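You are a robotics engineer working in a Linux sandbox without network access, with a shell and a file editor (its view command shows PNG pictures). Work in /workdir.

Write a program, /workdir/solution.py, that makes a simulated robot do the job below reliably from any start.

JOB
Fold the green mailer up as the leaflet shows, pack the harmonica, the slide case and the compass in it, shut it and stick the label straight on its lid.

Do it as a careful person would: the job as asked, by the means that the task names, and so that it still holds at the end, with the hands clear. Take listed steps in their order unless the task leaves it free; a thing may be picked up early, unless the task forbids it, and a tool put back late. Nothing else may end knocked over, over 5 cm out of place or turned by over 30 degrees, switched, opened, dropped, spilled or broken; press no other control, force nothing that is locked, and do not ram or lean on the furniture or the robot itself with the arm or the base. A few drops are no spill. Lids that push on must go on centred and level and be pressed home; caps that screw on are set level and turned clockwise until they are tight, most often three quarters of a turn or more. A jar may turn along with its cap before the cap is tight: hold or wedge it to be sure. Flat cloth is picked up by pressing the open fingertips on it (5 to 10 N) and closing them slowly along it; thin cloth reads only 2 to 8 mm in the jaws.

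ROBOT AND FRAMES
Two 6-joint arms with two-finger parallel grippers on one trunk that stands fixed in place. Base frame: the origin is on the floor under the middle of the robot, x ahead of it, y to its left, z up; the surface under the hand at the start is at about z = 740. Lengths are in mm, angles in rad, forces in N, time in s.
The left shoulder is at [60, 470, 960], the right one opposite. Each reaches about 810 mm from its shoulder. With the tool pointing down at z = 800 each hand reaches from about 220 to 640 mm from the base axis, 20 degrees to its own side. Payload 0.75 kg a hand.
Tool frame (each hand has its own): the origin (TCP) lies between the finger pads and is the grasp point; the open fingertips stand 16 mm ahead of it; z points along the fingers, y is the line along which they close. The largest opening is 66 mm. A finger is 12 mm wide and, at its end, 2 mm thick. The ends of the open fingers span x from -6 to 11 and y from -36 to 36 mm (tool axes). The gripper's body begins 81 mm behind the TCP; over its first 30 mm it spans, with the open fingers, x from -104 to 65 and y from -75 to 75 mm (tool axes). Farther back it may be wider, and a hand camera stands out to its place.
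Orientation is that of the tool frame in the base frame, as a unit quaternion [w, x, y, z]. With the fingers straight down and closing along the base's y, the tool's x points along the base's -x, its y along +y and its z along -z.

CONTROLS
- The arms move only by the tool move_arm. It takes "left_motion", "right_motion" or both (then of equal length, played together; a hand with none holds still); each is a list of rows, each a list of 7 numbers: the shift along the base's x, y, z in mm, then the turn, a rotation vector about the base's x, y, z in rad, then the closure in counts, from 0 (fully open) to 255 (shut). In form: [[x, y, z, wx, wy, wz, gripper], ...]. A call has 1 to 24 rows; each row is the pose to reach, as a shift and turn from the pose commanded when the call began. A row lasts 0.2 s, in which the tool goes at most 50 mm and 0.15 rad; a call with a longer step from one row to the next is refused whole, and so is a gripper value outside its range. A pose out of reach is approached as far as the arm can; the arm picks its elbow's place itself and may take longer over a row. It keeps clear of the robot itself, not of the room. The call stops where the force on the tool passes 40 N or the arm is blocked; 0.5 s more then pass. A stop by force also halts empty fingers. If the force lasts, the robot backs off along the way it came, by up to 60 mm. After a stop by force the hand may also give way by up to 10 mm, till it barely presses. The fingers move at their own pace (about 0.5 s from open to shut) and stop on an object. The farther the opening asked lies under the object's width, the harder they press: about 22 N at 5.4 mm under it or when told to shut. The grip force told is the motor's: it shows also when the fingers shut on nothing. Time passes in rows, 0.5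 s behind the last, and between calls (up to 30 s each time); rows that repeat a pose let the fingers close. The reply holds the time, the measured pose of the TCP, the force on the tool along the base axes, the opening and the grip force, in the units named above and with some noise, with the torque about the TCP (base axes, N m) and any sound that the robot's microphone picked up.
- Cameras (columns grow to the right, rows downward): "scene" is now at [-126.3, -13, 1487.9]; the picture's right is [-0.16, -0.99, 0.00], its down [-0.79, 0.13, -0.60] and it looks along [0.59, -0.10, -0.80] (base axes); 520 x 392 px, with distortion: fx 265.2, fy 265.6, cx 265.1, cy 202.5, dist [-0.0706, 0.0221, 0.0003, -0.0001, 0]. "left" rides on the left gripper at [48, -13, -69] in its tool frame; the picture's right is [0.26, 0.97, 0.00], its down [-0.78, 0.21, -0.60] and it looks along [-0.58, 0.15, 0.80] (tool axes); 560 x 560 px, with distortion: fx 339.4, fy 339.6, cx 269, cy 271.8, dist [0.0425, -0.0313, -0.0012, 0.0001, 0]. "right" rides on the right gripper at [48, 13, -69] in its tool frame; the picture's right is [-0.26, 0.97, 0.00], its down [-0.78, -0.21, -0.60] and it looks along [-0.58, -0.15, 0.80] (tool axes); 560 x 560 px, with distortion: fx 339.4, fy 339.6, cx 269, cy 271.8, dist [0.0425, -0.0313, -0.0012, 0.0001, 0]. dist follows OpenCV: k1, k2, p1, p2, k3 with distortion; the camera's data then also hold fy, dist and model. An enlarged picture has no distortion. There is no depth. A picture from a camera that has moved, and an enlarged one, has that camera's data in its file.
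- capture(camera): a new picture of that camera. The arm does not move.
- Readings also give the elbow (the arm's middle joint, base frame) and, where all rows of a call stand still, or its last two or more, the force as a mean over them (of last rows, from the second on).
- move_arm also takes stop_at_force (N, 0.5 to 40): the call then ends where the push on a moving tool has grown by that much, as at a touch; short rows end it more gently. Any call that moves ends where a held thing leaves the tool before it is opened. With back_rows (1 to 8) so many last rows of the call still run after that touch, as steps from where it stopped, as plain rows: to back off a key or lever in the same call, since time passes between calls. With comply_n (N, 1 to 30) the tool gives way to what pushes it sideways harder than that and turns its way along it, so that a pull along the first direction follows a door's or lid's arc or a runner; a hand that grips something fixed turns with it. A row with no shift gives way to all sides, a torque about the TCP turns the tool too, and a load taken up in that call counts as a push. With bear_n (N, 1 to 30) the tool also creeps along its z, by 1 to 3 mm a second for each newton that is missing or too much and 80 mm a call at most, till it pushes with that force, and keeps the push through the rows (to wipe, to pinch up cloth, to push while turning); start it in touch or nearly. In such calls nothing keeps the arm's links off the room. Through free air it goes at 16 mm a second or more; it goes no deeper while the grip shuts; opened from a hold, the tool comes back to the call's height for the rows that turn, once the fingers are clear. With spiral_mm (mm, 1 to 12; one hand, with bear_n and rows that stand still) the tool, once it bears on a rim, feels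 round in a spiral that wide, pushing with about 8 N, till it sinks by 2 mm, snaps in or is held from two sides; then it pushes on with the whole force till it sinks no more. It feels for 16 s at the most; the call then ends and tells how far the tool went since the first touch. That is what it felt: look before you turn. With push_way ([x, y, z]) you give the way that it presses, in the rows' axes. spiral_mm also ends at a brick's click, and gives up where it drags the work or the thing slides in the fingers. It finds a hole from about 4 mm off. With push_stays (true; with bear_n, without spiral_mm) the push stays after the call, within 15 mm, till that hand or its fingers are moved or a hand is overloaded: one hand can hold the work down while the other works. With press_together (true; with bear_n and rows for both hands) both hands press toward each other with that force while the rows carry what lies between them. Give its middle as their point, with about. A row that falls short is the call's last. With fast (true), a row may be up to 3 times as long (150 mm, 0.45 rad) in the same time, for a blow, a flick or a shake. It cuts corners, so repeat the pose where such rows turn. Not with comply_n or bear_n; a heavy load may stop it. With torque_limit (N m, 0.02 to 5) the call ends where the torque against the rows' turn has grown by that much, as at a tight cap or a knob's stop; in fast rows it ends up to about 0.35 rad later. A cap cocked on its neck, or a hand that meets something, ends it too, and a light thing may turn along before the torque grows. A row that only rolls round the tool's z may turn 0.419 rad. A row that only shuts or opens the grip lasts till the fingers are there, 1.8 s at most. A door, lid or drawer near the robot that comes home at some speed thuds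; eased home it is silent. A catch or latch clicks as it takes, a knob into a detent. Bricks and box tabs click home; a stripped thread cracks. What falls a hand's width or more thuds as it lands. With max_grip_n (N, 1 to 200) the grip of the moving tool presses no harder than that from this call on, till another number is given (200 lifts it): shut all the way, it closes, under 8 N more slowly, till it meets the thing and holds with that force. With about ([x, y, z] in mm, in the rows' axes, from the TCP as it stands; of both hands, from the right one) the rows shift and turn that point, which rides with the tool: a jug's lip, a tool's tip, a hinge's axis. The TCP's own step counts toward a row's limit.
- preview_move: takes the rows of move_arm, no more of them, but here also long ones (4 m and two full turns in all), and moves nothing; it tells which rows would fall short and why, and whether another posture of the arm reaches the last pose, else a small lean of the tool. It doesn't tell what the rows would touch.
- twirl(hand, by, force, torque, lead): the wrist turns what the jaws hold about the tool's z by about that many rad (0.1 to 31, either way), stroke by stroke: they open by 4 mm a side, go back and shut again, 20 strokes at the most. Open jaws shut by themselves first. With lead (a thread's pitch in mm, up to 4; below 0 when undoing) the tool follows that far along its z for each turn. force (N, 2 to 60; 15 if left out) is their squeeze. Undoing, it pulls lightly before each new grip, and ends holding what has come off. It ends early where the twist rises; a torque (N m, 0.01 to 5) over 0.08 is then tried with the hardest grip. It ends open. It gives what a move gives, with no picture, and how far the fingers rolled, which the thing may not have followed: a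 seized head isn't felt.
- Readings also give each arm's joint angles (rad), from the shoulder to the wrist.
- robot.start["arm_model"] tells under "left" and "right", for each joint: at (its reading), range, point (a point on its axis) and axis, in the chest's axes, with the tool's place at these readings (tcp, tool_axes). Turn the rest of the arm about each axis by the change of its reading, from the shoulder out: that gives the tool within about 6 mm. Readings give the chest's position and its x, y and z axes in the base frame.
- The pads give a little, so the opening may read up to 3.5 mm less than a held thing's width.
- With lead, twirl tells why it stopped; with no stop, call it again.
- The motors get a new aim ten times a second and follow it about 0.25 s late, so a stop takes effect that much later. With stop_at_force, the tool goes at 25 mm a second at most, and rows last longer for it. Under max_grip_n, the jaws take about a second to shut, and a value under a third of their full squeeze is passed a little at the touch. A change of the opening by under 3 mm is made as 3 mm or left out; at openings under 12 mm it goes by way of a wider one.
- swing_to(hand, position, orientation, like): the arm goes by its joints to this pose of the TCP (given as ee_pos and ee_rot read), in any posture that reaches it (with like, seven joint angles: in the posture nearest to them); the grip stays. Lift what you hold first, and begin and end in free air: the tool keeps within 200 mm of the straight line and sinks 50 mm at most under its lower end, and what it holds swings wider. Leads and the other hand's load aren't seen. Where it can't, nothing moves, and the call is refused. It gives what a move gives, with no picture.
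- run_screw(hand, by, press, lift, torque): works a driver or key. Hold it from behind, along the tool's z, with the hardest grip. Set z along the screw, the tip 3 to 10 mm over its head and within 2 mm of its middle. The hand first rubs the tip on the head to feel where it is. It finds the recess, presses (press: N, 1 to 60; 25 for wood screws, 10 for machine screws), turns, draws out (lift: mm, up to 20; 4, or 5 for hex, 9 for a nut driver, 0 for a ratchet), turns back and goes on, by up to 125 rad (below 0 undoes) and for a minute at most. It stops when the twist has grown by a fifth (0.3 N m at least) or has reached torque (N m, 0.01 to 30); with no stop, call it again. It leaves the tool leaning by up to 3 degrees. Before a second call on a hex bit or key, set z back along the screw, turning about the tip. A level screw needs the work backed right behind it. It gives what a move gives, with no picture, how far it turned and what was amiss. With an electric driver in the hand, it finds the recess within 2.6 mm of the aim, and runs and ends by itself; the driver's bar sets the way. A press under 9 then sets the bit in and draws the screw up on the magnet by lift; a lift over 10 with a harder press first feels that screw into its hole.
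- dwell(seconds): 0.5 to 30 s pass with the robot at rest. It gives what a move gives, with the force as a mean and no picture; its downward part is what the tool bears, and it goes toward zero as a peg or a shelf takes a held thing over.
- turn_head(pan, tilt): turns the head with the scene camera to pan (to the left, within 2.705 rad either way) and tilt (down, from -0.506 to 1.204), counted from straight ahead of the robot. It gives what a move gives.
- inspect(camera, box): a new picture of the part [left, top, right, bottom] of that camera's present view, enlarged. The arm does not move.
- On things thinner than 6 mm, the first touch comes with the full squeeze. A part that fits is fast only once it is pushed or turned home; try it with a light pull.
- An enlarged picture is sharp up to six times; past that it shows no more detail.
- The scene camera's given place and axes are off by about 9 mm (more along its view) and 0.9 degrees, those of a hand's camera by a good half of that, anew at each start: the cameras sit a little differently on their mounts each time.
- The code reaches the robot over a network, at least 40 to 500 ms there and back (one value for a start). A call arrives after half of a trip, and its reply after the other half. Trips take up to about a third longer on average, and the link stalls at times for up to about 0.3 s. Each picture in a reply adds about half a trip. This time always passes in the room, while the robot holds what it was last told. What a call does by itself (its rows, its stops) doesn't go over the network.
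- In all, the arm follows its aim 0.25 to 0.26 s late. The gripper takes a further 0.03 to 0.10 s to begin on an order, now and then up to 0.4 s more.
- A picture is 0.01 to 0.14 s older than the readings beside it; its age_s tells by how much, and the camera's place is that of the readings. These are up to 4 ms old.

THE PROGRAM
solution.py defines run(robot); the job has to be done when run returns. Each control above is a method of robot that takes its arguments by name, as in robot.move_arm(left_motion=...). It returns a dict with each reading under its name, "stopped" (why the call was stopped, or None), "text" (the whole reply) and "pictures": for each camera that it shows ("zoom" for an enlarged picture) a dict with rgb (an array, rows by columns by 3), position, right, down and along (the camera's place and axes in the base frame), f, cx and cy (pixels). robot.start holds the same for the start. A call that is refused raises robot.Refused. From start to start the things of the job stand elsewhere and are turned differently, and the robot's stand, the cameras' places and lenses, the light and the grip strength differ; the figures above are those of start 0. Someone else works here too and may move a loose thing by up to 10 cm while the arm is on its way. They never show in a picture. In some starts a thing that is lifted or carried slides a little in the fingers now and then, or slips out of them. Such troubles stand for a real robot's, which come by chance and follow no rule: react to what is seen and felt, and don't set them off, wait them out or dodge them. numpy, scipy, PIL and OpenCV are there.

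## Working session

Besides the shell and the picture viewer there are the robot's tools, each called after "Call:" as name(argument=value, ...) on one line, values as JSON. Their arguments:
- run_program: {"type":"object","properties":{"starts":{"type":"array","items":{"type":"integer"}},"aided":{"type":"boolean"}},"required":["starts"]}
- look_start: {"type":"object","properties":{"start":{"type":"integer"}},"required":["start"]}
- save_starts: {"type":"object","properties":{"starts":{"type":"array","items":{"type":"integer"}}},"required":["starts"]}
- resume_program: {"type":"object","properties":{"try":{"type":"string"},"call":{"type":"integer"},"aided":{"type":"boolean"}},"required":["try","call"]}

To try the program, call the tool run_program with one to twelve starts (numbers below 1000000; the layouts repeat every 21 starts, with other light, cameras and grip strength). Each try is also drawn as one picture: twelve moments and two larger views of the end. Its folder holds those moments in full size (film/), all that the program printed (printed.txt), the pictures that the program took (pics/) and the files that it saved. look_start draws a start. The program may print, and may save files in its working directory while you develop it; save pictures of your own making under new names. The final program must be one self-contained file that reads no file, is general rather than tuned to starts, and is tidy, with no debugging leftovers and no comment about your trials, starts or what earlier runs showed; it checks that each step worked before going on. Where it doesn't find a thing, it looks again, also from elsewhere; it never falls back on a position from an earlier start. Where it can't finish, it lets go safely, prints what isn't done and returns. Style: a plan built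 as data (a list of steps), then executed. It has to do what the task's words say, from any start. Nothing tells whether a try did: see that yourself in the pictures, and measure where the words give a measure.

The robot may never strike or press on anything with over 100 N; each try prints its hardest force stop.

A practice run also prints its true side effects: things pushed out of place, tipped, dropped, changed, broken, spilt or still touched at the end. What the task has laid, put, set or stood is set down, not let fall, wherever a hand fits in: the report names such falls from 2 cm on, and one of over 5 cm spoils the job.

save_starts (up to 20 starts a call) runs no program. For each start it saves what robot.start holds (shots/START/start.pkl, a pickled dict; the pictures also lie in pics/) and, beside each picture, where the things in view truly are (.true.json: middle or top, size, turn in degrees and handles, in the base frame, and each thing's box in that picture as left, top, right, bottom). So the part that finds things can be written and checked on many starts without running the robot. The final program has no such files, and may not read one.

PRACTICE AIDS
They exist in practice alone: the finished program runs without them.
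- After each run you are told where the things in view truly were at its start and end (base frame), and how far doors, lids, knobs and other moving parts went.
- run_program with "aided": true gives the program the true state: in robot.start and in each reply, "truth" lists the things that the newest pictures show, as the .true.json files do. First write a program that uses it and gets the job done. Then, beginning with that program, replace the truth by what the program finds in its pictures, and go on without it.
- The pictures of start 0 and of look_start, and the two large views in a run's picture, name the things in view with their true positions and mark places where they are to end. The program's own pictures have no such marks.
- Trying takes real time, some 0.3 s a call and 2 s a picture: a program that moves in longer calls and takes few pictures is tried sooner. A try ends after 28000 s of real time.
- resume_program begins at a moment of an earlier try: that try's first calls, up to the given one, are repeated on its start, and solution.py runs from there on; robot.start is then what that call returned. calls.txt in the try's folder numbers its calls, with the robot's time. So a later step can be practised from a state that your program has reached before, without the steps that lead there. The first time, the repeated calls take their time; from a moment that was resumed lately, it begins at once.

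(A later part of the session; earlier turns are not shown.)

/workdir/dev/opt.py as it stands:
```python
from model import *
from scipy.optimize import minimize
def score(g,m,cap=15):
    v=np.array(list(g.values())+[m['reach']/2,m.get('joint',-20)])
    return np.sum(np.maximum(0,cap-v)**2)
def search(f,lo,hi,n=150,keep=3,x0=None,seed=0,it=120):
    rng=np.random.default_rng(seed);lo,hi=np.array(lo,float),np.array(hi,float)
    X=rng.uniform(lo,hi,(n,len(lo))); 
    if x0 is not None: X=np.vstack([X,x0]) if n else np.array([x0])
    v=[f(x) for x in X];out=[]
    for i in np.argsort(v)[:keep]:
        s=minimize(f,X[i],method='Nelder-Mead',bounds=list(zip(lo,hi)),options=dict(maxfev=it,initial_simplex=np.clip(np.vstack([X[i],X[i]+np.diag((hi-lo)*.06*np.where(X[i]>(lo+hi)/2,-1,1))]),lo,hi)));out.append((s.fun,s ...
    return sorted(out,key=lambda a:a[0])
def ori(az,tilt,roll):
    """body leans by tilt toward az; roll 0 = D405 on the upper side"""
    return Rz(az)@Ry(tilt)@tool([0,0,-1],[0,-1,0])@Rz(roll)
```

```bash
cd /workdir; cat dev/steps.py
```

```text
from core import *
from model import frames,on
from opt import ori
Z=np.array([0,0,1.])
def cnt(w): return None if w is None else int(round(255*(1-min(w,66)/66)))
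def wp(g,p,R,w=None,F=(0,0,0)): return (W(g,*p),BR(g)@R,cnt(w),BR(g)@np.array(F,float))
def mv(g,h,*way,**kw): return g.go({h:[wp(g,*w) for w in way]},**kw)
def fly(g,h,p,R,flip=False): return g.swing(h,W(g,*p),BR(g)@R,flip)
def here(g,h): return B(g,g.goal[h][0]),BR(g).T@g.goal[h][1]
def shift(g,h,d,w=None,**kw):
    p,R=here(g,h); return mv(g,h,(p+d,R,w),**kw)
def wait(g,t): g.note(g.robot.dwell(seconds=t),'dwell')
def say(g,tag,*hs):
    print(g.n,tag,g.angles(),*['| %s w%.0f/%.0f e%s f%s'%(h[0],g.r[h+'_width'],g.r[h+'_grasp_force'],BR(g).T@g.err(h),(BR(g).T@g.r[h+'_ft_force']).round().astype(int)) for h in hs])
def park(g,h):
    s=-SIDE[h]; fly(g,h,(s*260,-20,200),ori(90-90*s,25,0))
def hold(g,h,xy,R,force=20,high=90):
    p=np.r_[xy,2.8+6*abs(R[2,0])+2*abs(R[2,1])]
    fly(g,h,p+Z*high,R); mv(g,h,(p+Z*high*.7,R,0),(p+Z*6,R),v=25)
    mv(g,h,(p,R),(p,R,0,-Z*force),v=3)
def unhold(g,h,high=90):
    p,R=here(g,h); mv(g,h,(p,R),(p+Z*high,R),v=25)
def brace(g,h,F): p,R=here(g,h); mv(g,h,(p,R,0,F))
def see(g,h):
    c=g.cap(h); f=fitcam(c,g.box,rads=(12,6,3,3))
    if f is not None: print('cam err deg',np.degrees(f['d'][:3]),'mm',f['d'][3:],'at tip',BR(g).T@(rv(f['d'][:3])@(g.tip(h)[0]-c['position'])+c['position']+f['d'][3:]-g.tip(h)[0]))
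def spat(out,lean,flip=1):
    """open gripper leaning outward, lower finger as a spatula, D405 to the back"""
    out=np.array([*out,0.]); t=np.radians(lean); return tool(-out*np.sin(t)-Z*np.cos(t),out*np.sign(out[0])*flip)
def low(R): return -R[:,1]*np.sign(R[2,1])
def edgelift(g,h,hinge,out,r,top,R,push=6,need=1,high=70):
    o=np.array([*out,0.]); c=np.r_[hinge,1.4]; f=R[:,1]*np.sign(R[:,1]@o)*33; side=6*abs(R[2,0])
    def P(th,dr=0,fr=0,ft=0,dn=-1,dz=0):
        t=np.radians(th); e=o*np.cos(t)+Z*np.sin(t); n=Z*np.cos(t)-o*np.sin(t)
        return (c+(r+dr)*e+Z*(dz+side)+dn*n-f,R,66,-fr*e+ft*n)
    fly(g,h,*P(0,8,dz=high)[:2]); mv(g,h,P(0,8,dz=high*.7),P(0,5,dz=5),v=25); g.settle([h])
    mv(g,h,P(0,3,0,-3),P(0,0,push+1,-3),v=2.5); say(g,'edge',h)
    mv(g,h,*[P(t,0,push,need) for t in np.linspace(0,top,int(top/8)+1)],v=4); say(g,'lift',h)
    return P
def front(g):
    h='right'; R=Ry(10)@Rx(5)@ori(0,0,180)
    hold(g,'left',(-3,19),ori(148,38,150),18); brace(g,'left',(0,-5,-18)); sync(g)
    P=edgelift(g,h,(30,-56.5),(0,-1),58.8,40,R,push=11,need=3)
    brace(g,'left',(0,-2,-18))
    mv(g,h,P(48,-1,4,4,-3),*[P(t,-8,0,4,-3) for t in np.linspace(60,138,9)],v=8); say(g,'top',h); wait(g,18); say(g,'held',h)
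    mv(g,h,*[P(t,-6,dn=-3) for t in np.linspace(130,70,5)],v=10); shift(g,h,Z*50); say(g,'rel',h)
    unhold(g,'left')
def corner(th,al,be,w,grip=None,x=86,r=43,F=(0,0,0),dz=0,lag=0):
    Rw,t=frames({'B':th})['B']; a,b=np.radians([al,be])
    R=Rx(-lag)@Rw@tool(-np.array([np.cos(b)*np.cos(a),np.cos(b)*np.sin(a),np.sin(b)]),[0,0,1])
    return Rw@[x,56.5+r,1.4 if w<4 else 0]+t+R@[0,w/2,0]+Z*dz,R,w if grip is None else grip,Rw@F
def back(g):
    h='right'; P=corner
    park(g,h); hold(g,'left',(0,20),ori(258,28,170),18); sync(g)
    E=edgelift(g,h,(95,82),(1,0),53,62,spat((1,0),10,-1)); wait(g,6)
    mv(g,h,E(62),E(62,12),E(60,40,dz=50),v=12); say(g,'ear',h)
    fly(g,h,*P(0,0,30,66,x=190,r=35,dz=110)[:2],flip=True); sync(g)
    mv(g,h,P(0,0,30,66,x=160,r=35,dz=30),P(0,0,30,66,x=145,r=38,dz=5),v=20); g.settle([h])
    mv(g,h,P(0,0,30,66,x=110,r=40,dz=3),P(4,0,30,66,x=98,F=(-3,0,1)),v=6); say(g,'under',h)
    mv(g,h,P(20,0,28,60,x=96,F=(-2,0,5)),P(65,10,16,45,x=96,F=(-2,0,5)),v=6,w=.06); say(g,'65',h); wait(g,5)
    mv(g,h,P(22,0,22,45,x=100),v=8,w=.08)
    back2(g)
def back2(g):
    h='right'; P=corner; X=82
    mv(g,h,P(22,0,22,45,x=X,r=41),v=8,w=.08); say(g,'in',h)
    mv(g,h,P(45,6,20,40,x=X,F=(0,0,2)),P(60,15,14,35,x=X,F=(0,0,2)),P(75,26,6,28,x=X,F=(0,0,3)),P(85,34,0,22,x=X,F=(0,0,3)),v=6,w=.06); say(g,'85',h); g.look(W(g,60,50,40),150)
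    def Q(th,D): return (*P(th,34,-6*(th-85)/60,0,0,x=X,lag=max(0,th-125)*.5)[:3],-Z*D)
    mv(g,h,Q(85,0),hold=4,max_grip_n=22); say(g,'pinch',h)
    mv(g,h,Q(85,8))
    unhold(g,'left',70); say(g,'unhold',h); park(g,'left')
    mv(g,h,*[Q(t,np.interp(t,(120,146),(8,13))) for t in np.linspace(85,146,8)],v=6,w=.06); say(g,'top',h); g.look(W(g,0,0,60),220)
    wait(g,20); say(g,'held',h)
    mv(g,h,*[Q(t,5) for t in np.linspace(140,88,5)],Q(87,0),v=6,w=.06); say(g,'ret',h)
    mv(g,h,(*Q(87,0)[:2],30),hold=1); p,R=here(g,h); mv(g,h,(p-R[:,2]*90,R)); say(g,'off',h)
def peek(g,tag=''):
    g.look(W(g,0,10,50),200); print(g.n,tag,g.angles())
def drag(g,pose,pts=((-125,-10),(125,-10)),force=8):
    Rs=dict(left=ori(180,25,-90),right=ori(0,25,90)); P={h:np.r_[xy,4] for h,xy in zip(HANDS,pts)}
    for h in HANDS: fly(g,h,P[h]+Z*90,Rs[h])
    g.go({h:[wp(g,P[h]+Z*60,Rs[h],0),wp(g,P[h]+Z*6,Rs[h])] for h in HANDS},v=25)
    g.go({h:[wp(g,P[h],Rs[h]),wp(g,P[h],Rs[h],0,-Z*force)] for h in HANDS},v=3)
    a=g.box.copy(); way={h:[] for h in HANDS}; d=np.array(pose)-a; push=BR(g).T@np.r_[unit(d[:2]),0]*force*.35
    for t in np.linspace(0,1,6):
        g.box=a+d*t
        for h in HANDS: way[h].append(wp(g,P[h],Rs[h],0,-Z*force+push))
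    g.go(way,v=8)
    g.go({h:[wp(g,P[h],Rs[h]),wp(g,P[h]+Z*90,Rs[h])] for h in HANDS},v=25); sync(g); say(g,'drag')
M=np.diag([-1.,1,1]); MT=np.diag([1.,-1,1])
def side(s,p,R,w=None,F=(0,0,0)):
    return (np.array(p,float),R,w,np.array(F,float)) if s>0 else (M@p,M@R@MT,w,M@F)
def hands(s): return ('right','left') if s>0 else ('left','right')
def holdin(g,s,force=14):
    p,R,*_=side(s,(-24,9,0),ori(240,20,148)); hold(g,hands(s)[1],p[:2],R,force,110)
def ear(g,s,sy,top=137):
    h=hands(s)[0]; k='rbe' if sy>0 else 'rfe'
    def P(a,e=36,dn=-4,d=(0,0,0)):
        az=(-14 if sy>0 else 3)+sy*(30 if sy>0 else 17)*(135-a)/145
        return side(s,on({'B':82,'F':83,k:a},k,95+e,sy*(56.5+28),dn)+d,ori(az,55 if sy>0 else 45,0),0)
    fly(g,h,*P(-10,45,-14,(45,0,80))[:2]); mv(g,h,P(-10,45,-14,(35,0,45)),P(-10,42,-14),v=25)
    mv(g,h,*[P(a) for a in np.linspace(0,top,10)],v=9); peek(g,'ear top'); say(g,'',h); wait(g,16)
    mv(g,h,*[P(a) for a in np.linspace(top,80,4)],P(70,36,-14),P(70,36,-14,(45,0,60)),v=14); peek(g,'ear done')
def ears(g,s):
    park(g,hands(s)[0]); holdin(g,s); sync(g); ear(g,s,1); ear(g,s,-1); unhold(g,hands(s)[1],110)
def raise_side(g,s):
    h=hands(s)[0]
    R=side(s,Z,spat((1,0),10,-1))[1]
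    E=edgelift(g,h,(s*160,0),(s,0),60.5,80,R,push=5); peek(g); wait(g,8)
    mv(g,h,E(80),E(78,12),E(70,30,dz=30),v=12); peek(g,'inner')
    def P(x,z,lam,w=66,F=(0,0,0),y=-8):
        R=spat((1,0),lam,-1); return side(s,np.array([x,y,z])-low(R)*w/2,R,w,F)
    def arc(th,lam,r=62,F=2):
        t=np.radians(th); return P(98.2+r*np.cos(t)+2*np.sin(t),1.4+r*np.sin(t)-2*np.cos(t),lam,F=(-F*np.sin(t),0,F*np.cos(t)))
    mv(g,h,P(235,60,40),P(215,12,50),v=20); g.settle([h]); mv(g,h,P(172,8,50),arc(10,50,68),v=8); peek(g,'under')
    mv(g,h,arc(25,50,62),arc(40,48,56),arc(55,44,52),arc(70,38,48),arc(82,35,45),arc(92,35,45,3),v=7); peek(g,'up'); say(g,'',h); wait(g,10)
    mv(g,h,arc(70,38,45),arc(45,48,45,0),P(175,20,52),P(215,34,60),v=12); peek(g,'out')
def roll(g,s):
    h=hands(s)[0]
    def P(x,z,lam,w=66,F=(0,0,0),y=-12,grip=None):
        R=spat((1,0),lam,-1); u=R@[0,1,0]*np.sign(R[0,1]); return side(s,np.array([x,y,z])-u*w/2,R,w if grip is None else grip,F)
    I=(-3,0,0)
    mv(g,h,P(200,32,60),P(140,32,60),P(100,32,60,66,I),v=10); peek(g,'60'); say(g,'',h)
    mv(g,h,P(100,32,48,63,I),P(100,32,35,58,I),v=5,w=.06); peek(g,'35')
    mv(g,h,P(100,32,25,52,I),P(100,32,15,45,I),P(100,32,7,39,I),P(100,31,0,33,I),v=4,w=.05); peek(g,'0'); say(g,'',h)
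    mv(g,h,P(100,30,0,22,I),v=2); peek(g,'w22'); say(g,'',h)
    mv(g,h,P(100,30,0,10,I,grip=0),v=2,hold=3,max_grip_n=22); peek(g,'shut'); say(g,'',h)
def ang(g,k):
    n={'F':'front wall','B':'back wall','lfe':'left front ear','rfe':'right front ear','lbe':'left back ear','rbe':'right back ear','ro':'right outer wall','rt':'right wall top','ri':'right inner wall','lo':'left outer wall','lt':'left wall top','li':'left inner wall','L':'lid','lw':'left lid wing','rw':'right lid wing','T':'tuck flap'}[k]
    return g.T[n]['now']
def upright(g,s,sy,e0=79,a0=79):
    h=hands(s)[0]; k='rbe' if sy>0 else 'rfe'; wl='B' if sy>0 else 'F'
    def P(a,w,up=0,F=0):
        A={wl:a,k:e0}; R=Rz(sy*(e0-90))@ori(-90,8,180)
        return side(s,on(A,k,95+33,sy*(56.5+38))+Z*up,R,w,(0,0,-F))
    fly(g,h,*P(a0,0,80)[:2]); mv(g,h,P(a0,36,50),P(a0,36),v=20)
    mv(g,h,P(a0,0),hold=3,max_grip_n=15); mv(g,h,P(92,0,0,8),v=3); say(g,'up',h); peek(g)
    mv(g,h,P(88,0),v=4); mv(g,h,P(88,30),hold=1); mv(g,h,P(88,30,70),v=25); peek(g,'rel')
def side2(g,s):
    h=hands(s)[0]
    R=side(s,Z,spat((1,0),10,-1))[1]
    E=edgelift(g,h,(s*160,0),(s,0),60.5,80,R,push=5); wait(g,5)
    mv(g,h,E(80),E(78,12),E(70,30,dz=30),v=12)
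    def P(x,z,lam,w=66,F=(0,0,0),y=-8,grip=None):
        R=spat((1,0),lam,-1); u=R@[0,1,0]*np.sign(R[0,1]); return side(s,np.array([x,y,z])-u*w/2,R,w if grip is None else grip,F)
    def arc(th,lam,r=62,F=2):
        t=np.radians(th); return P(98.2+r*np.cos(t)+3*np.sin(t),1.4+r*np.sin(t)-3*np.cos(t),lam,F=(-F*np.sin(t),0,F*np.cos(t)))
    mv(g,h,P(235,60,40),P(215,12,50),v=20); g.settle([h]); mv(g,h,P(172,8,50),arc(10,52,68),v=8)
    mv(g,h,arc(25,56,58),arc(40,60,48),v=7); peek(g,'40')
    mv(g,h,arc(55,62,42),arc(70,64,36),v=7); peek(g,'70')
    mv(g,h,arc(82,64,34),arc(90,62,32),v=5); peek(g,'90')
    I=(-2,0,0)
    mv(g,h,P(101,32,48,63,I),P(101,32,35,58,I),v=5,w=.06); peek(g,'35')
    mv(g,h,P(101,32,25,52,I),P(101,32,15,45,I),v=4,w=.05); peek(g,'15'); say(g,'',h)
    mv(g,h,P(101,32,7,39,I),P(101,31,0,33,I),v=4,w=.05); peek(g,'0'); say(g,'',h)
    mv(g,h,P(100,30,0,22,I),v=2); peek(g,'w22'); say(g,'',h)
    mv(g,h,P(100,30,0,10,I,grip=0),v=2,hold=3,max_grip_n=22); peek(g,'shut'); say(g,'',h)
def prefold(g,s):
    h=hands(s)[0]
    def O(x,z,lam,F=(0,0,0)):
        R=spat((1,0),lam,-1); u=R@[0,1,0]*np.sign(R[0,1]); return side(s,np.array([x,0,z])-u*33,R,66,F)
    E=edgelift(g,h,(s*160,0),(s,0),60.5,72,side(s,Z,spat((1,0),10,-1))[1],push=5)
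    mv(g,h,O(162,66,16,(-3,0,0)),O(140,70,22,(-3,0,0)),v=5); peek(g,'pre'); wait(g,5)
    mv(g,h,O(175,66,16),O(205,66,10),O(215,110,10),v=14); peek(g,'pre off')
def U(s,x,z,lam,w,F=(0,0,0),y=-8,grip=None,outer=False):
    R=spat((1,0),lam,-1); u=R@[0,1,0]*np.sign(R[0,1]); return side(s,np.array([x,y,z])+u*w/2*(-1 if outer else 1),R,w if grip is None else grip,F)
def side3(g,s):
    h=hands(s)[0]; I=(-2,0,0)
    mv(g,h,U(s,250,90,35,0),U(s,225,30,45,0),v=20)
    mv(g,h,U(s,192,33,46,0,I),U(s,171,55,52,10,I),U(s,147,70,56,35,I),v=8); peek(g,'a')
    mv(g,h,U(s,125,77,58,58,I),U(s,99,82,58,60,I),v=8); peek(g,'b')
    def L(x,z,lam,w,F=I,grip=None): return U(s,x,z,lam,w,F,grip=grip,outer=True)
    mv(g,h,L(112,34,56,60),L(101,34,52,60),v=6); peek(g,'c')
    mv(g,h,L(101,34,35,56),v=5,w=.06); peek(g,'35')
    mv(g,h,L(101,33,25,51),L(101,32,15,45),v=4,w=.05); peek(g,'15'); say(g,'',h)
    mv(g,h,L(101,32,7,39),L(101,31,0,33),v=4,w=.05); peek(g,'0'); say(g,'',h)
    mv(g,h,L(100,30,0,22),v=2); peek(g,'w22'); say(g,'',h)
    mv(g,h,L(100,30,0,10,grip=0),v=2,hold=3,max_grip_n=15); peek(g,'shut'); say(g,'',h)
def sweep(g,s):
    h=hands(s)[0]
    def O(ro,ph,d=64.3,dn=-1,fr=0,ft=0,lam=10,w=66,dz=0):
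        a,t=np.radians([ro,ro+ph]); e=np.array([np.cos(t),0,np.sin(t)]); n=np.array([-np.sin(t),0,np.cos(t)])
        p=np.array([98.2+58*np.cos(a),0,1.4+58*np.sin(a)+dz])+d*e+dn*n
        return U(s,p[0],p[2],lam,w,-fr*e+ft*n,y=0,outer=True)
    fly(g,h,*O(0,0,72,dz=70)[:2]); mv(g,h,O(0,0,72,dz=50),O(0,0,69,dz=5),v=25); g.settle([h])
    mv(g,h,O(0,0,67,ft=-3),O(0,0,fr=6,ft=-3),v=2.5); say(g,'edge',h)
    mv(g,h,O(1,3,fr=5,ft=1),O(3,11,fr=5,ft=1),O(6,20,fr=5,ft=1),O(10,30,fr=4,ft=1),O(15,38,fr=4,ft=1),v=5); peek(g,'15/38')
    mv(g,h,O(22,45,62,-2,3,2),O(30,52,60,-2,1,2,12,55),O(39,58,58,-2,0,2,14,45),v=6); peek(g,'39/58')
    mv(g,h,O(48,64,57,-2,0,2,16,35),O(62,72,56,-2,0,2,20,25),O(76,76,55,-2,0,2,25,20),v=7); peek(g,'76/76'); say(g,'',h); wait(g,8)
    mv(g,h,O(60,60,55,-3,0,0,25,20),O(42,42,55,-5,0,0,25,20),O(36,30,55,-20,0,0,30,20),v=14); peek(g,'off')
def roll2(g,s):
    h=hands(s)[0]; I=(-2,0,0)
    def L(x,z,lam,w,F=I,grip=None): return U(s,x,z,lam,w,F,grip=grip,outer=True)
    mv(g,h,U(s,215,80,45,30),U(s,205,65,54,64),v=20); sync(g)
    mv(g,h,U(s,165,68,55,66,I),U(s,135,78,56,66,I),U(s,105,82,56,66,I),v=9); peek(g,'b')
    mv(g,h,L(101,28,54,64),v=6); peek(g,'c')
    mv(g,h,L(101,30,35,58),v=5,w=.06); peek(g,'35')
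    mv(g,h,L(101,31,25,52),L(101,32,15,45),v=4,w=.05); peek(g,'15'); say(g,'',h)
    mv(g,h,L(101,32,7,39),L(101,31,0,33),v=4,w=.05); peek(g,'0'); say(g,'',h)
    mv(g,h,L(100,30,0,22),v=2); peek(g,'w22'); say(g,'',h)
    mv(g,h,L(100,30,0,10,grip=0),v=2,hold=3,max_grip_n=15); peek(g,'shut'); say(g,'',h)
def V(s,x,z,lam,w,F=(0,0,0),y=0,grip=None,outer=False,fw=10):
    R=Rx(fw)@spat((1,0),lam,1); u=R@[0,1,0]*np.sign(R[0,1]); return side(s,np.array([x,y,z])+u*w/2*(-1 if outer else 1),R,w if grip is None else grip,F)
def roll3(g,s):
    h,o=hands(s); I=(-2,0,0)
    def L(x,z,lam,w,F=I,grip=None): return V(s,x,z,lam,w,F,grip=grip,outer=True)
    fly(g,h,*V(s,210,130,12,40)[:2]); sync(g)
    mv(g,h,V(s,210,110,12,40),V(s,205,65,12,40),v=20)
    mv(g,h,V(s,165,70,14,50,I),V(s,135,80,17,60,I),V(s,105,83,20,66,I),v=9); peek(g,'b')
    mv(g,h,V(s,80,80,22,66,I),V(s,64,72,22,62,I),v=6); peek(g,'c')
    mv(g,h,V(s,61,60,20,54,I),L(101,37,16,42),v=5); peek(g,'d'); say(g,'',h)
    mv(g,h,L(101,34,8,36),L(101,30,2,30),v=4,w=.05); peek(g,'0'); say(g,'',h)
    mv(g,h,L(100,24,0,20,(0,0,-2)),v=2); peek(g,'w20'); say(g,'',h)
    mv(g,h,L(100,22,0,10,(0,0,-4),grip=0),v=2,hold=3,max_grip_n=15); peek(g,'shut'); say(g,'',h)
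    mv(g,h,L(100,22,0,10,(0,0,-8),grip=0),v=2,hold=5,max_grip_n=200); peek(g,'hard'); say(g,'',h)
def EP(s,z,w,F=0,x=-88):
    return side(s,(x,0,z),ori(180,65,0),w,(0,0,-F))
def roll4(g,s):
    h,o=hands(s); I=(-2,0,0)
    def L(x,z,lam,w,F=I,grip=None): return V(s,x,z,lam,w,F,grip=grip,outer=True)
    unhold(g,o,100); sync(g); fly(g,o,*EP(s,120,0)[:2]); mv(g,o,EP(s,110,66),EP(s,72,66),v=20)
    mv(g,o,EP(s,62,66),EP(s,60,66,8),v=3); say(g,'on ears',o,h); peek(g)
    mv(g,o,EP(s,51,36,8),v=1.5); say(g,'closed',o,h); peek(g)
    mv(g,h,L(101,34,8,36),L(101,30,2,30),v=4,w=.05); peek(g,'0'); say(g,'',h)
    mv(g,h,L(100,24,0,20,(0,0,-2)),v=2); peek(g,'w20'); say(g,'',h)
    mv(g,h,L(100,22,0,10,(0,0,-4),grip=0),v=2,hold=3,max_grip_n=15); peek(g,'shut'); say(g,'',h)
    mv(g,h,L(100,22,0,10,(0,0,-8),grip=0),v=2,hold=5,max_grip_n=200); peek(g,'hard'); say(g,'',h)
def roll5(g,s):
    h,o=hands(s); I=(-2,0,0)
    def L(x,z,lam,w,F=I,grip=None): return V(s,x,z,lam,w,F,grip=grip,outer=True)
    mv(g,h,L(101,28,10,46),L(101,20,4,42),L(101,13,2,35),v=4,w=.05); peek(g,'35'); say(g,'',h)
    mv(g,h,L(100,14,0,24,(0,0,0)),v=2); peek(g,'w24'); say(g,'',h)
    mv(g,h,L(100,15,0,14,(0,0,0),grip=0),v=2,hold=5,max_grip_n=200); peek(g,'shut'); say(g,'',h)
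    mv(g,h,L(100,17,0,10,(0,0,4),grip=0),v=2,hold=5); peek(g,'up'); say(g,'',h)
def grab(g,s,z=42):
    """the other hand pinches the finished wall opposite to side s"""
    o=hands(s)[1]
    def P(z,w,F=(0,0,0),grip=None): return side(-s,(95,0,z),Rx(8)@spat((1,0),-2.5,1),w,F)
    fly(g,o,*P(130,0)[:2]); mv(g,o,P(110,40),P(z,40),v=25); g.settle([o])
    mv(g,o,P(z,0),hold=4,max_grip_n=20); say(g,'grab',o)
    return P
def carry(g,h,pose,F=(0,0,-2)):
    p,R=here(g,h); a=g.box.copy(); d=np.array(pose)-a; way=[]
    for t in np.linspace(0,1,5):
        g.box=a+d*t; way.append(wp(g,p,R,None,F))
    g.go({h:way},v=20)
def sweep2(g,s):
    h=hands(s)[0]
    def O(ro,ph,d=64.3,dn=-1,fr=0,ft=0,lam=10,w=66,dz=0):
        a,t=np.radians([ro,ro+ph]); e=np.array([np.cos(t),0,np.sin(t)]); n=np.array([-np.sin(t),0,np.cos(t)])
        p=np.array([98.2+58*np.cos(a),0,1.4+58*np.sin(a)+dz])+d*e+dn*n
        return V(s,p[0],p[2],lam,w,-fr*e+ft*n,y=0,outer=True,fw=np.interp(ro,(15,60),(0,12)))
    fly(g,h,*O(0,0,72,dz=70)[:2]); mv(g,h,O(0,0,72,dz=50),O(0,0,72,dz=6),v=25)
    mv(g,h,O(0,0,72),O(0,0,72,ft=-5),v=2.5); say(g,'table',h)
    mv2(g,h,O(0,0,70,fr=2,ft=-3),O(0,0,fr=12,ft=-3),v=2.5); say(g,'edge',h,hands(s)[1])
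    mv2(g,h,O(0,0,fr=12,ft=1),v=2.5); say(g,'edge',h); peek(g)
    mv2(g,h,O(1,3,fr=11,ft=2),O(3,11,fr=10,ft=1),v=4); say(g,'3/11',h); peek(g)
    mv2(g,h,O(6,20,fr=9,ft=1),O(10,30,fr=7,ft=1),O(15,38,fr=6,ft=1),v=5); peek(g,'15/38')
    if ang(g,'rl'[s<0]+'t')<10: raise RuntimeError('not lifted')
    mv2(g,h,O(22,45,62,-2,3,2),O(30,52,60,-2,1,2,12,55),O(39,58,58,-2,0,2,14,45),v=6); peek(g,'39/58')
    mv2(g,h,O(48,64,57,-2,0,2,16,35),O(62,72,56,-2,0,2,20,25),O(76,76,55,-2,0,2,25,20),v=7); peek(g,'76/76'); say(g,'',h); wait(g,8)
    mv(g,h,O(60,60,55,-3,0,0,25,20),O(42,42,55,-5,0,0,25,20),O(36,30,55,-20,0,0,25,20),v=14); peek(g,'off')
def roll6(g,s):
    h,o=hands(s); I=(-2,0,0)
    def L(x,z,lam,w,F=I,grip=None): return V(s,x,z,lam,w,F,grip=grip,outer=True)
    mv(g,h,V(s,215,75,16,30),V(s,205,65,12,40),v=20); sync(g)
    mv(g,h,V(s,165,70,14,50,I),V(s,135,80,17,60,I),V(s,105,83,20,66,I),v=9); peek(g,'b')
    mv(g,h,V(s,80,80,22,66,I),V(s,64,72,22,62,I),v=6); peek(g,'c')
    mv(g,h,V(s,61,60,20,54,I),L(101,37,16,48),v=5); peek(g,'d'); say(g,'',h)
    mv(g,h,L(101,28,10,46),L(101,20,6,42),L(101,13,5,35),v=4,w=.05); peek(g,'35'); say(g,'',h)
    mv(g,h,L(100,14,5,24,(0,0,0)),v=2); peek(g,'w24')
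    mv(g,h,L(100,16,5,12,(0,0,0),grip=0),v=2,hold=5,max_grip_n=200); peek(g,'shut'); say(g,'',h)
    mv(g,h,L(100,16,5,10,(0,0,-8),0),hold=2); peek(g,'down')
    for lam in (-2,-8,-14):
        r=mv(g,h,L(100,16,lam,10,(0,0,-8),0),hold=1,w=.03); say(g,'roll %d'%lam,h); peek(g)
def refold(g,s):
    h=hands(s)[0]
    def P(x,z,w,F=0): return side(s,(x,0,z),ori(0,65,0),w,(-F,0,0))
    fly(g,h,*P(150,110,0)[:2]); mv(g,h,P(145,80,54),P(135,30,54),v=25)
    mv(g,h,P(100,29,50,2),P(75,28,50,3),P(54,28,55,3),v=7); peek(g,'refold'); say(g,'',h); wait(g,16)
    mv(g,h,P(80,29,52),P(115,30,50),P(150,90,50),v=14); peek(g,'refolded')
def mv2(g,h,*way,**kw):
    o=HANDS[h=='left']; p,R=here(g,o); Fz=g.F[o][2]
    return g.go({h:[wp(g,*w) for w in way],o:[wp(g,p,R,None,(-.8*w[3][0],-.8*w[3][1],Fz)) for w in way]},**kw)
def pry(g,h,hinge,out,r,top,R,push=12,need=1,high=70,dwell=4):
    o=np.array([*out,0.]); c=np.r_[hinge,1.4]; f=R[:,1]*np.sign(R[:,1]@o)*33; side=6*abs(R[2,0])
    def P(th,dr=0,fr=0,ft=0,dn=-1,dz=0):
        t=np.radians(th); e=o*np.cos(t)+Z*np.sin(t); n=Z*np.cos(t)-o*np.sin(t)
        return (c+(r+dr)*e+Z*(dz+side)+dn*n-f,R,66,-fr*e+ft*n)
    fly(g,h,*P(0,8,dz=high)[:2]); mv(g,h,P(0,8,dz=high*.7),P(0,8,dz=6),v=25)
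    mv(g,h,P(0,8),P(0,8,0,-5),v=2.5); say(g,'table',h)
    mv2(g,h,P(0,6,2,-4),P(0,0,push,-4),v=2.5); say(g,'edge',h)
    mv2(g,h,*[P(t,0,np.interp(t,(0,40),(push,push*.75)),need) for t in np.linspace(0,top,int(top/8)+1)],v=5); say(g,'lift',h); peek(g)
    wait(g,dwell)
    mv2(g,h,P(top*.7,0,4),P(top*.5,4),P(top*.4,14),v=10); peek(g,'pried')
def sweep3(g,s):
    h=hands(s)[0]
    def O(ro,ph,d=64.3,dn=-1,fr=0,ft=0,lam=10,w=66,dz=0):
        a,t=np.radians([ro,ro+ph]); e=np.array([np.cos(t),0,np.sin(t)]); n=np.array([-np.sin(t),0,np.cos(t)])
        p=np.array([98.2+58*np.cos(a),0,1.4+58*np.sin(a)+dz])+d*e+dn*n
        return V(s,p[0],p[2],lam,w,-fr*e+ft*n,y=0,outer=True,fw=np.interp(ro,(15,60),(0,12)))
    pry(g,h,(s*159.6,0),(s,0),61,70,O(0,0)[1])
    mv(g,h,O(0,20,76,dz=-10),O(0,24,65,dz=-9),v=8)
    mv2(g,h,O(2,30,62,fr=3,ft=1,dz=-8),O(8,36,61,fr=3,ft=2,dz=-7),O(15,40,60,-2,2,2,dz=-5),v=5); peek(g,'15/40')
    mv2(g,h,O(22,45,59,-2,2,2,dz=-3),O(30,52,58,-2,1,2,12,55),O(39,58,57,-2,0,2,14,45),v=6); peek(g,'39/58')
    mv2(g,h,O(48,64,56,-2,0,2,16,35),O(62,72,55,-2,0,2,20,25),O(76,76,55,-2,0,2,25,20),v=7); peek(g,'76/76'); say(g,'',h); wait(g,8)
    if ang(g,'rl'[s<0]+'o')<30: raise RuntimeError('not lifted')
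    mv(g,h,O(60,60,55,-3,0,0,25,20),O(42,42,55,-5,0,0,25,20),O(36,30,55,-20,0,0,25,20),v=14); peek(g,'off')
def both(g,ways,**kw): return g.go({h:[wp(g,*w) for w in way] for h,way in ways.items()},**kw)
def SA(s,z,lam,w,F=(0,0,0),x=101): return U(s,x,z,lam,w,F,y=14,outer=True)
def straddle(g,s):
    h,o=hands(s); I=(-2,0,0)
    def P(x,z,lam,w,F=I): return U(s,x,z,lam,w,F,y=14)
    fly(g,h,*P(225,130,54,0)[:2]); sync(g)
    mv(g,h,P(220,110,54,64,(0,0,0)),P(205,68,54,64,(0,0,0)),v=20)
    mv2(g,h,P(165,70,55,66),P(135,78,56,66),P(105,82,57,66),v=9); peek(g,'b')
    mv2(g,h,SA(s,27,60,66,I),v=6); peek(g,'c')
    mv2(g,h,SA(s,25,62,52,I),SA(s,23,62,38,I),SA(s,23,62,38,(-2,0,-8)),v=4); peek(g,'d'); say(g,'',h)
def SB(s,th,F=0,dn=3.5,d=46,y=-14):
    t=np.radians(th); e=np.array([-np.cos(t),0,-np.sin(t)]); n=np.array([-np.sin(t),0,np.cos(t)])
    return side(s,np.array([92,y,61.5])+d*e+dn*n,Rx(8)@spat((1,0),-33,1),0,-F*n)
def tuck(g,s):
    h,o=hands(s)
    fly(g,o,*SB(s,0,dn=70)[:2]); peek(g); sync(g)
    mv(g,o,SB(s,0,dn=20),SB(s,10),v=15); mv(g,o,SB(s,30,1),SB(s,45,2),SB(s,60,2),v=6); peek(g,'60'); say(g,'',o,h)
    both(g,{o:[SB(s,68,4),SB(s,80,10),SB(s,90,14)],h:[SA(s,24,62,42,(-4,0,0)),SA(s,24,62,44,(-9,0,0)),SA(s,24,62,44,(-13,0,0))]},v=3); peek(g,'90'); say(g,'',o,h)
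    for F in (6,12,18,24,30):
        r=both(g,{o:[SB(s,90,7)],h:[SA(s,23,62,38,(-7,0,-F))]},v=3,hold=1); say(g,'press %d'%F,o,h); peek(g)
        if 'click' in r['text']: break
```

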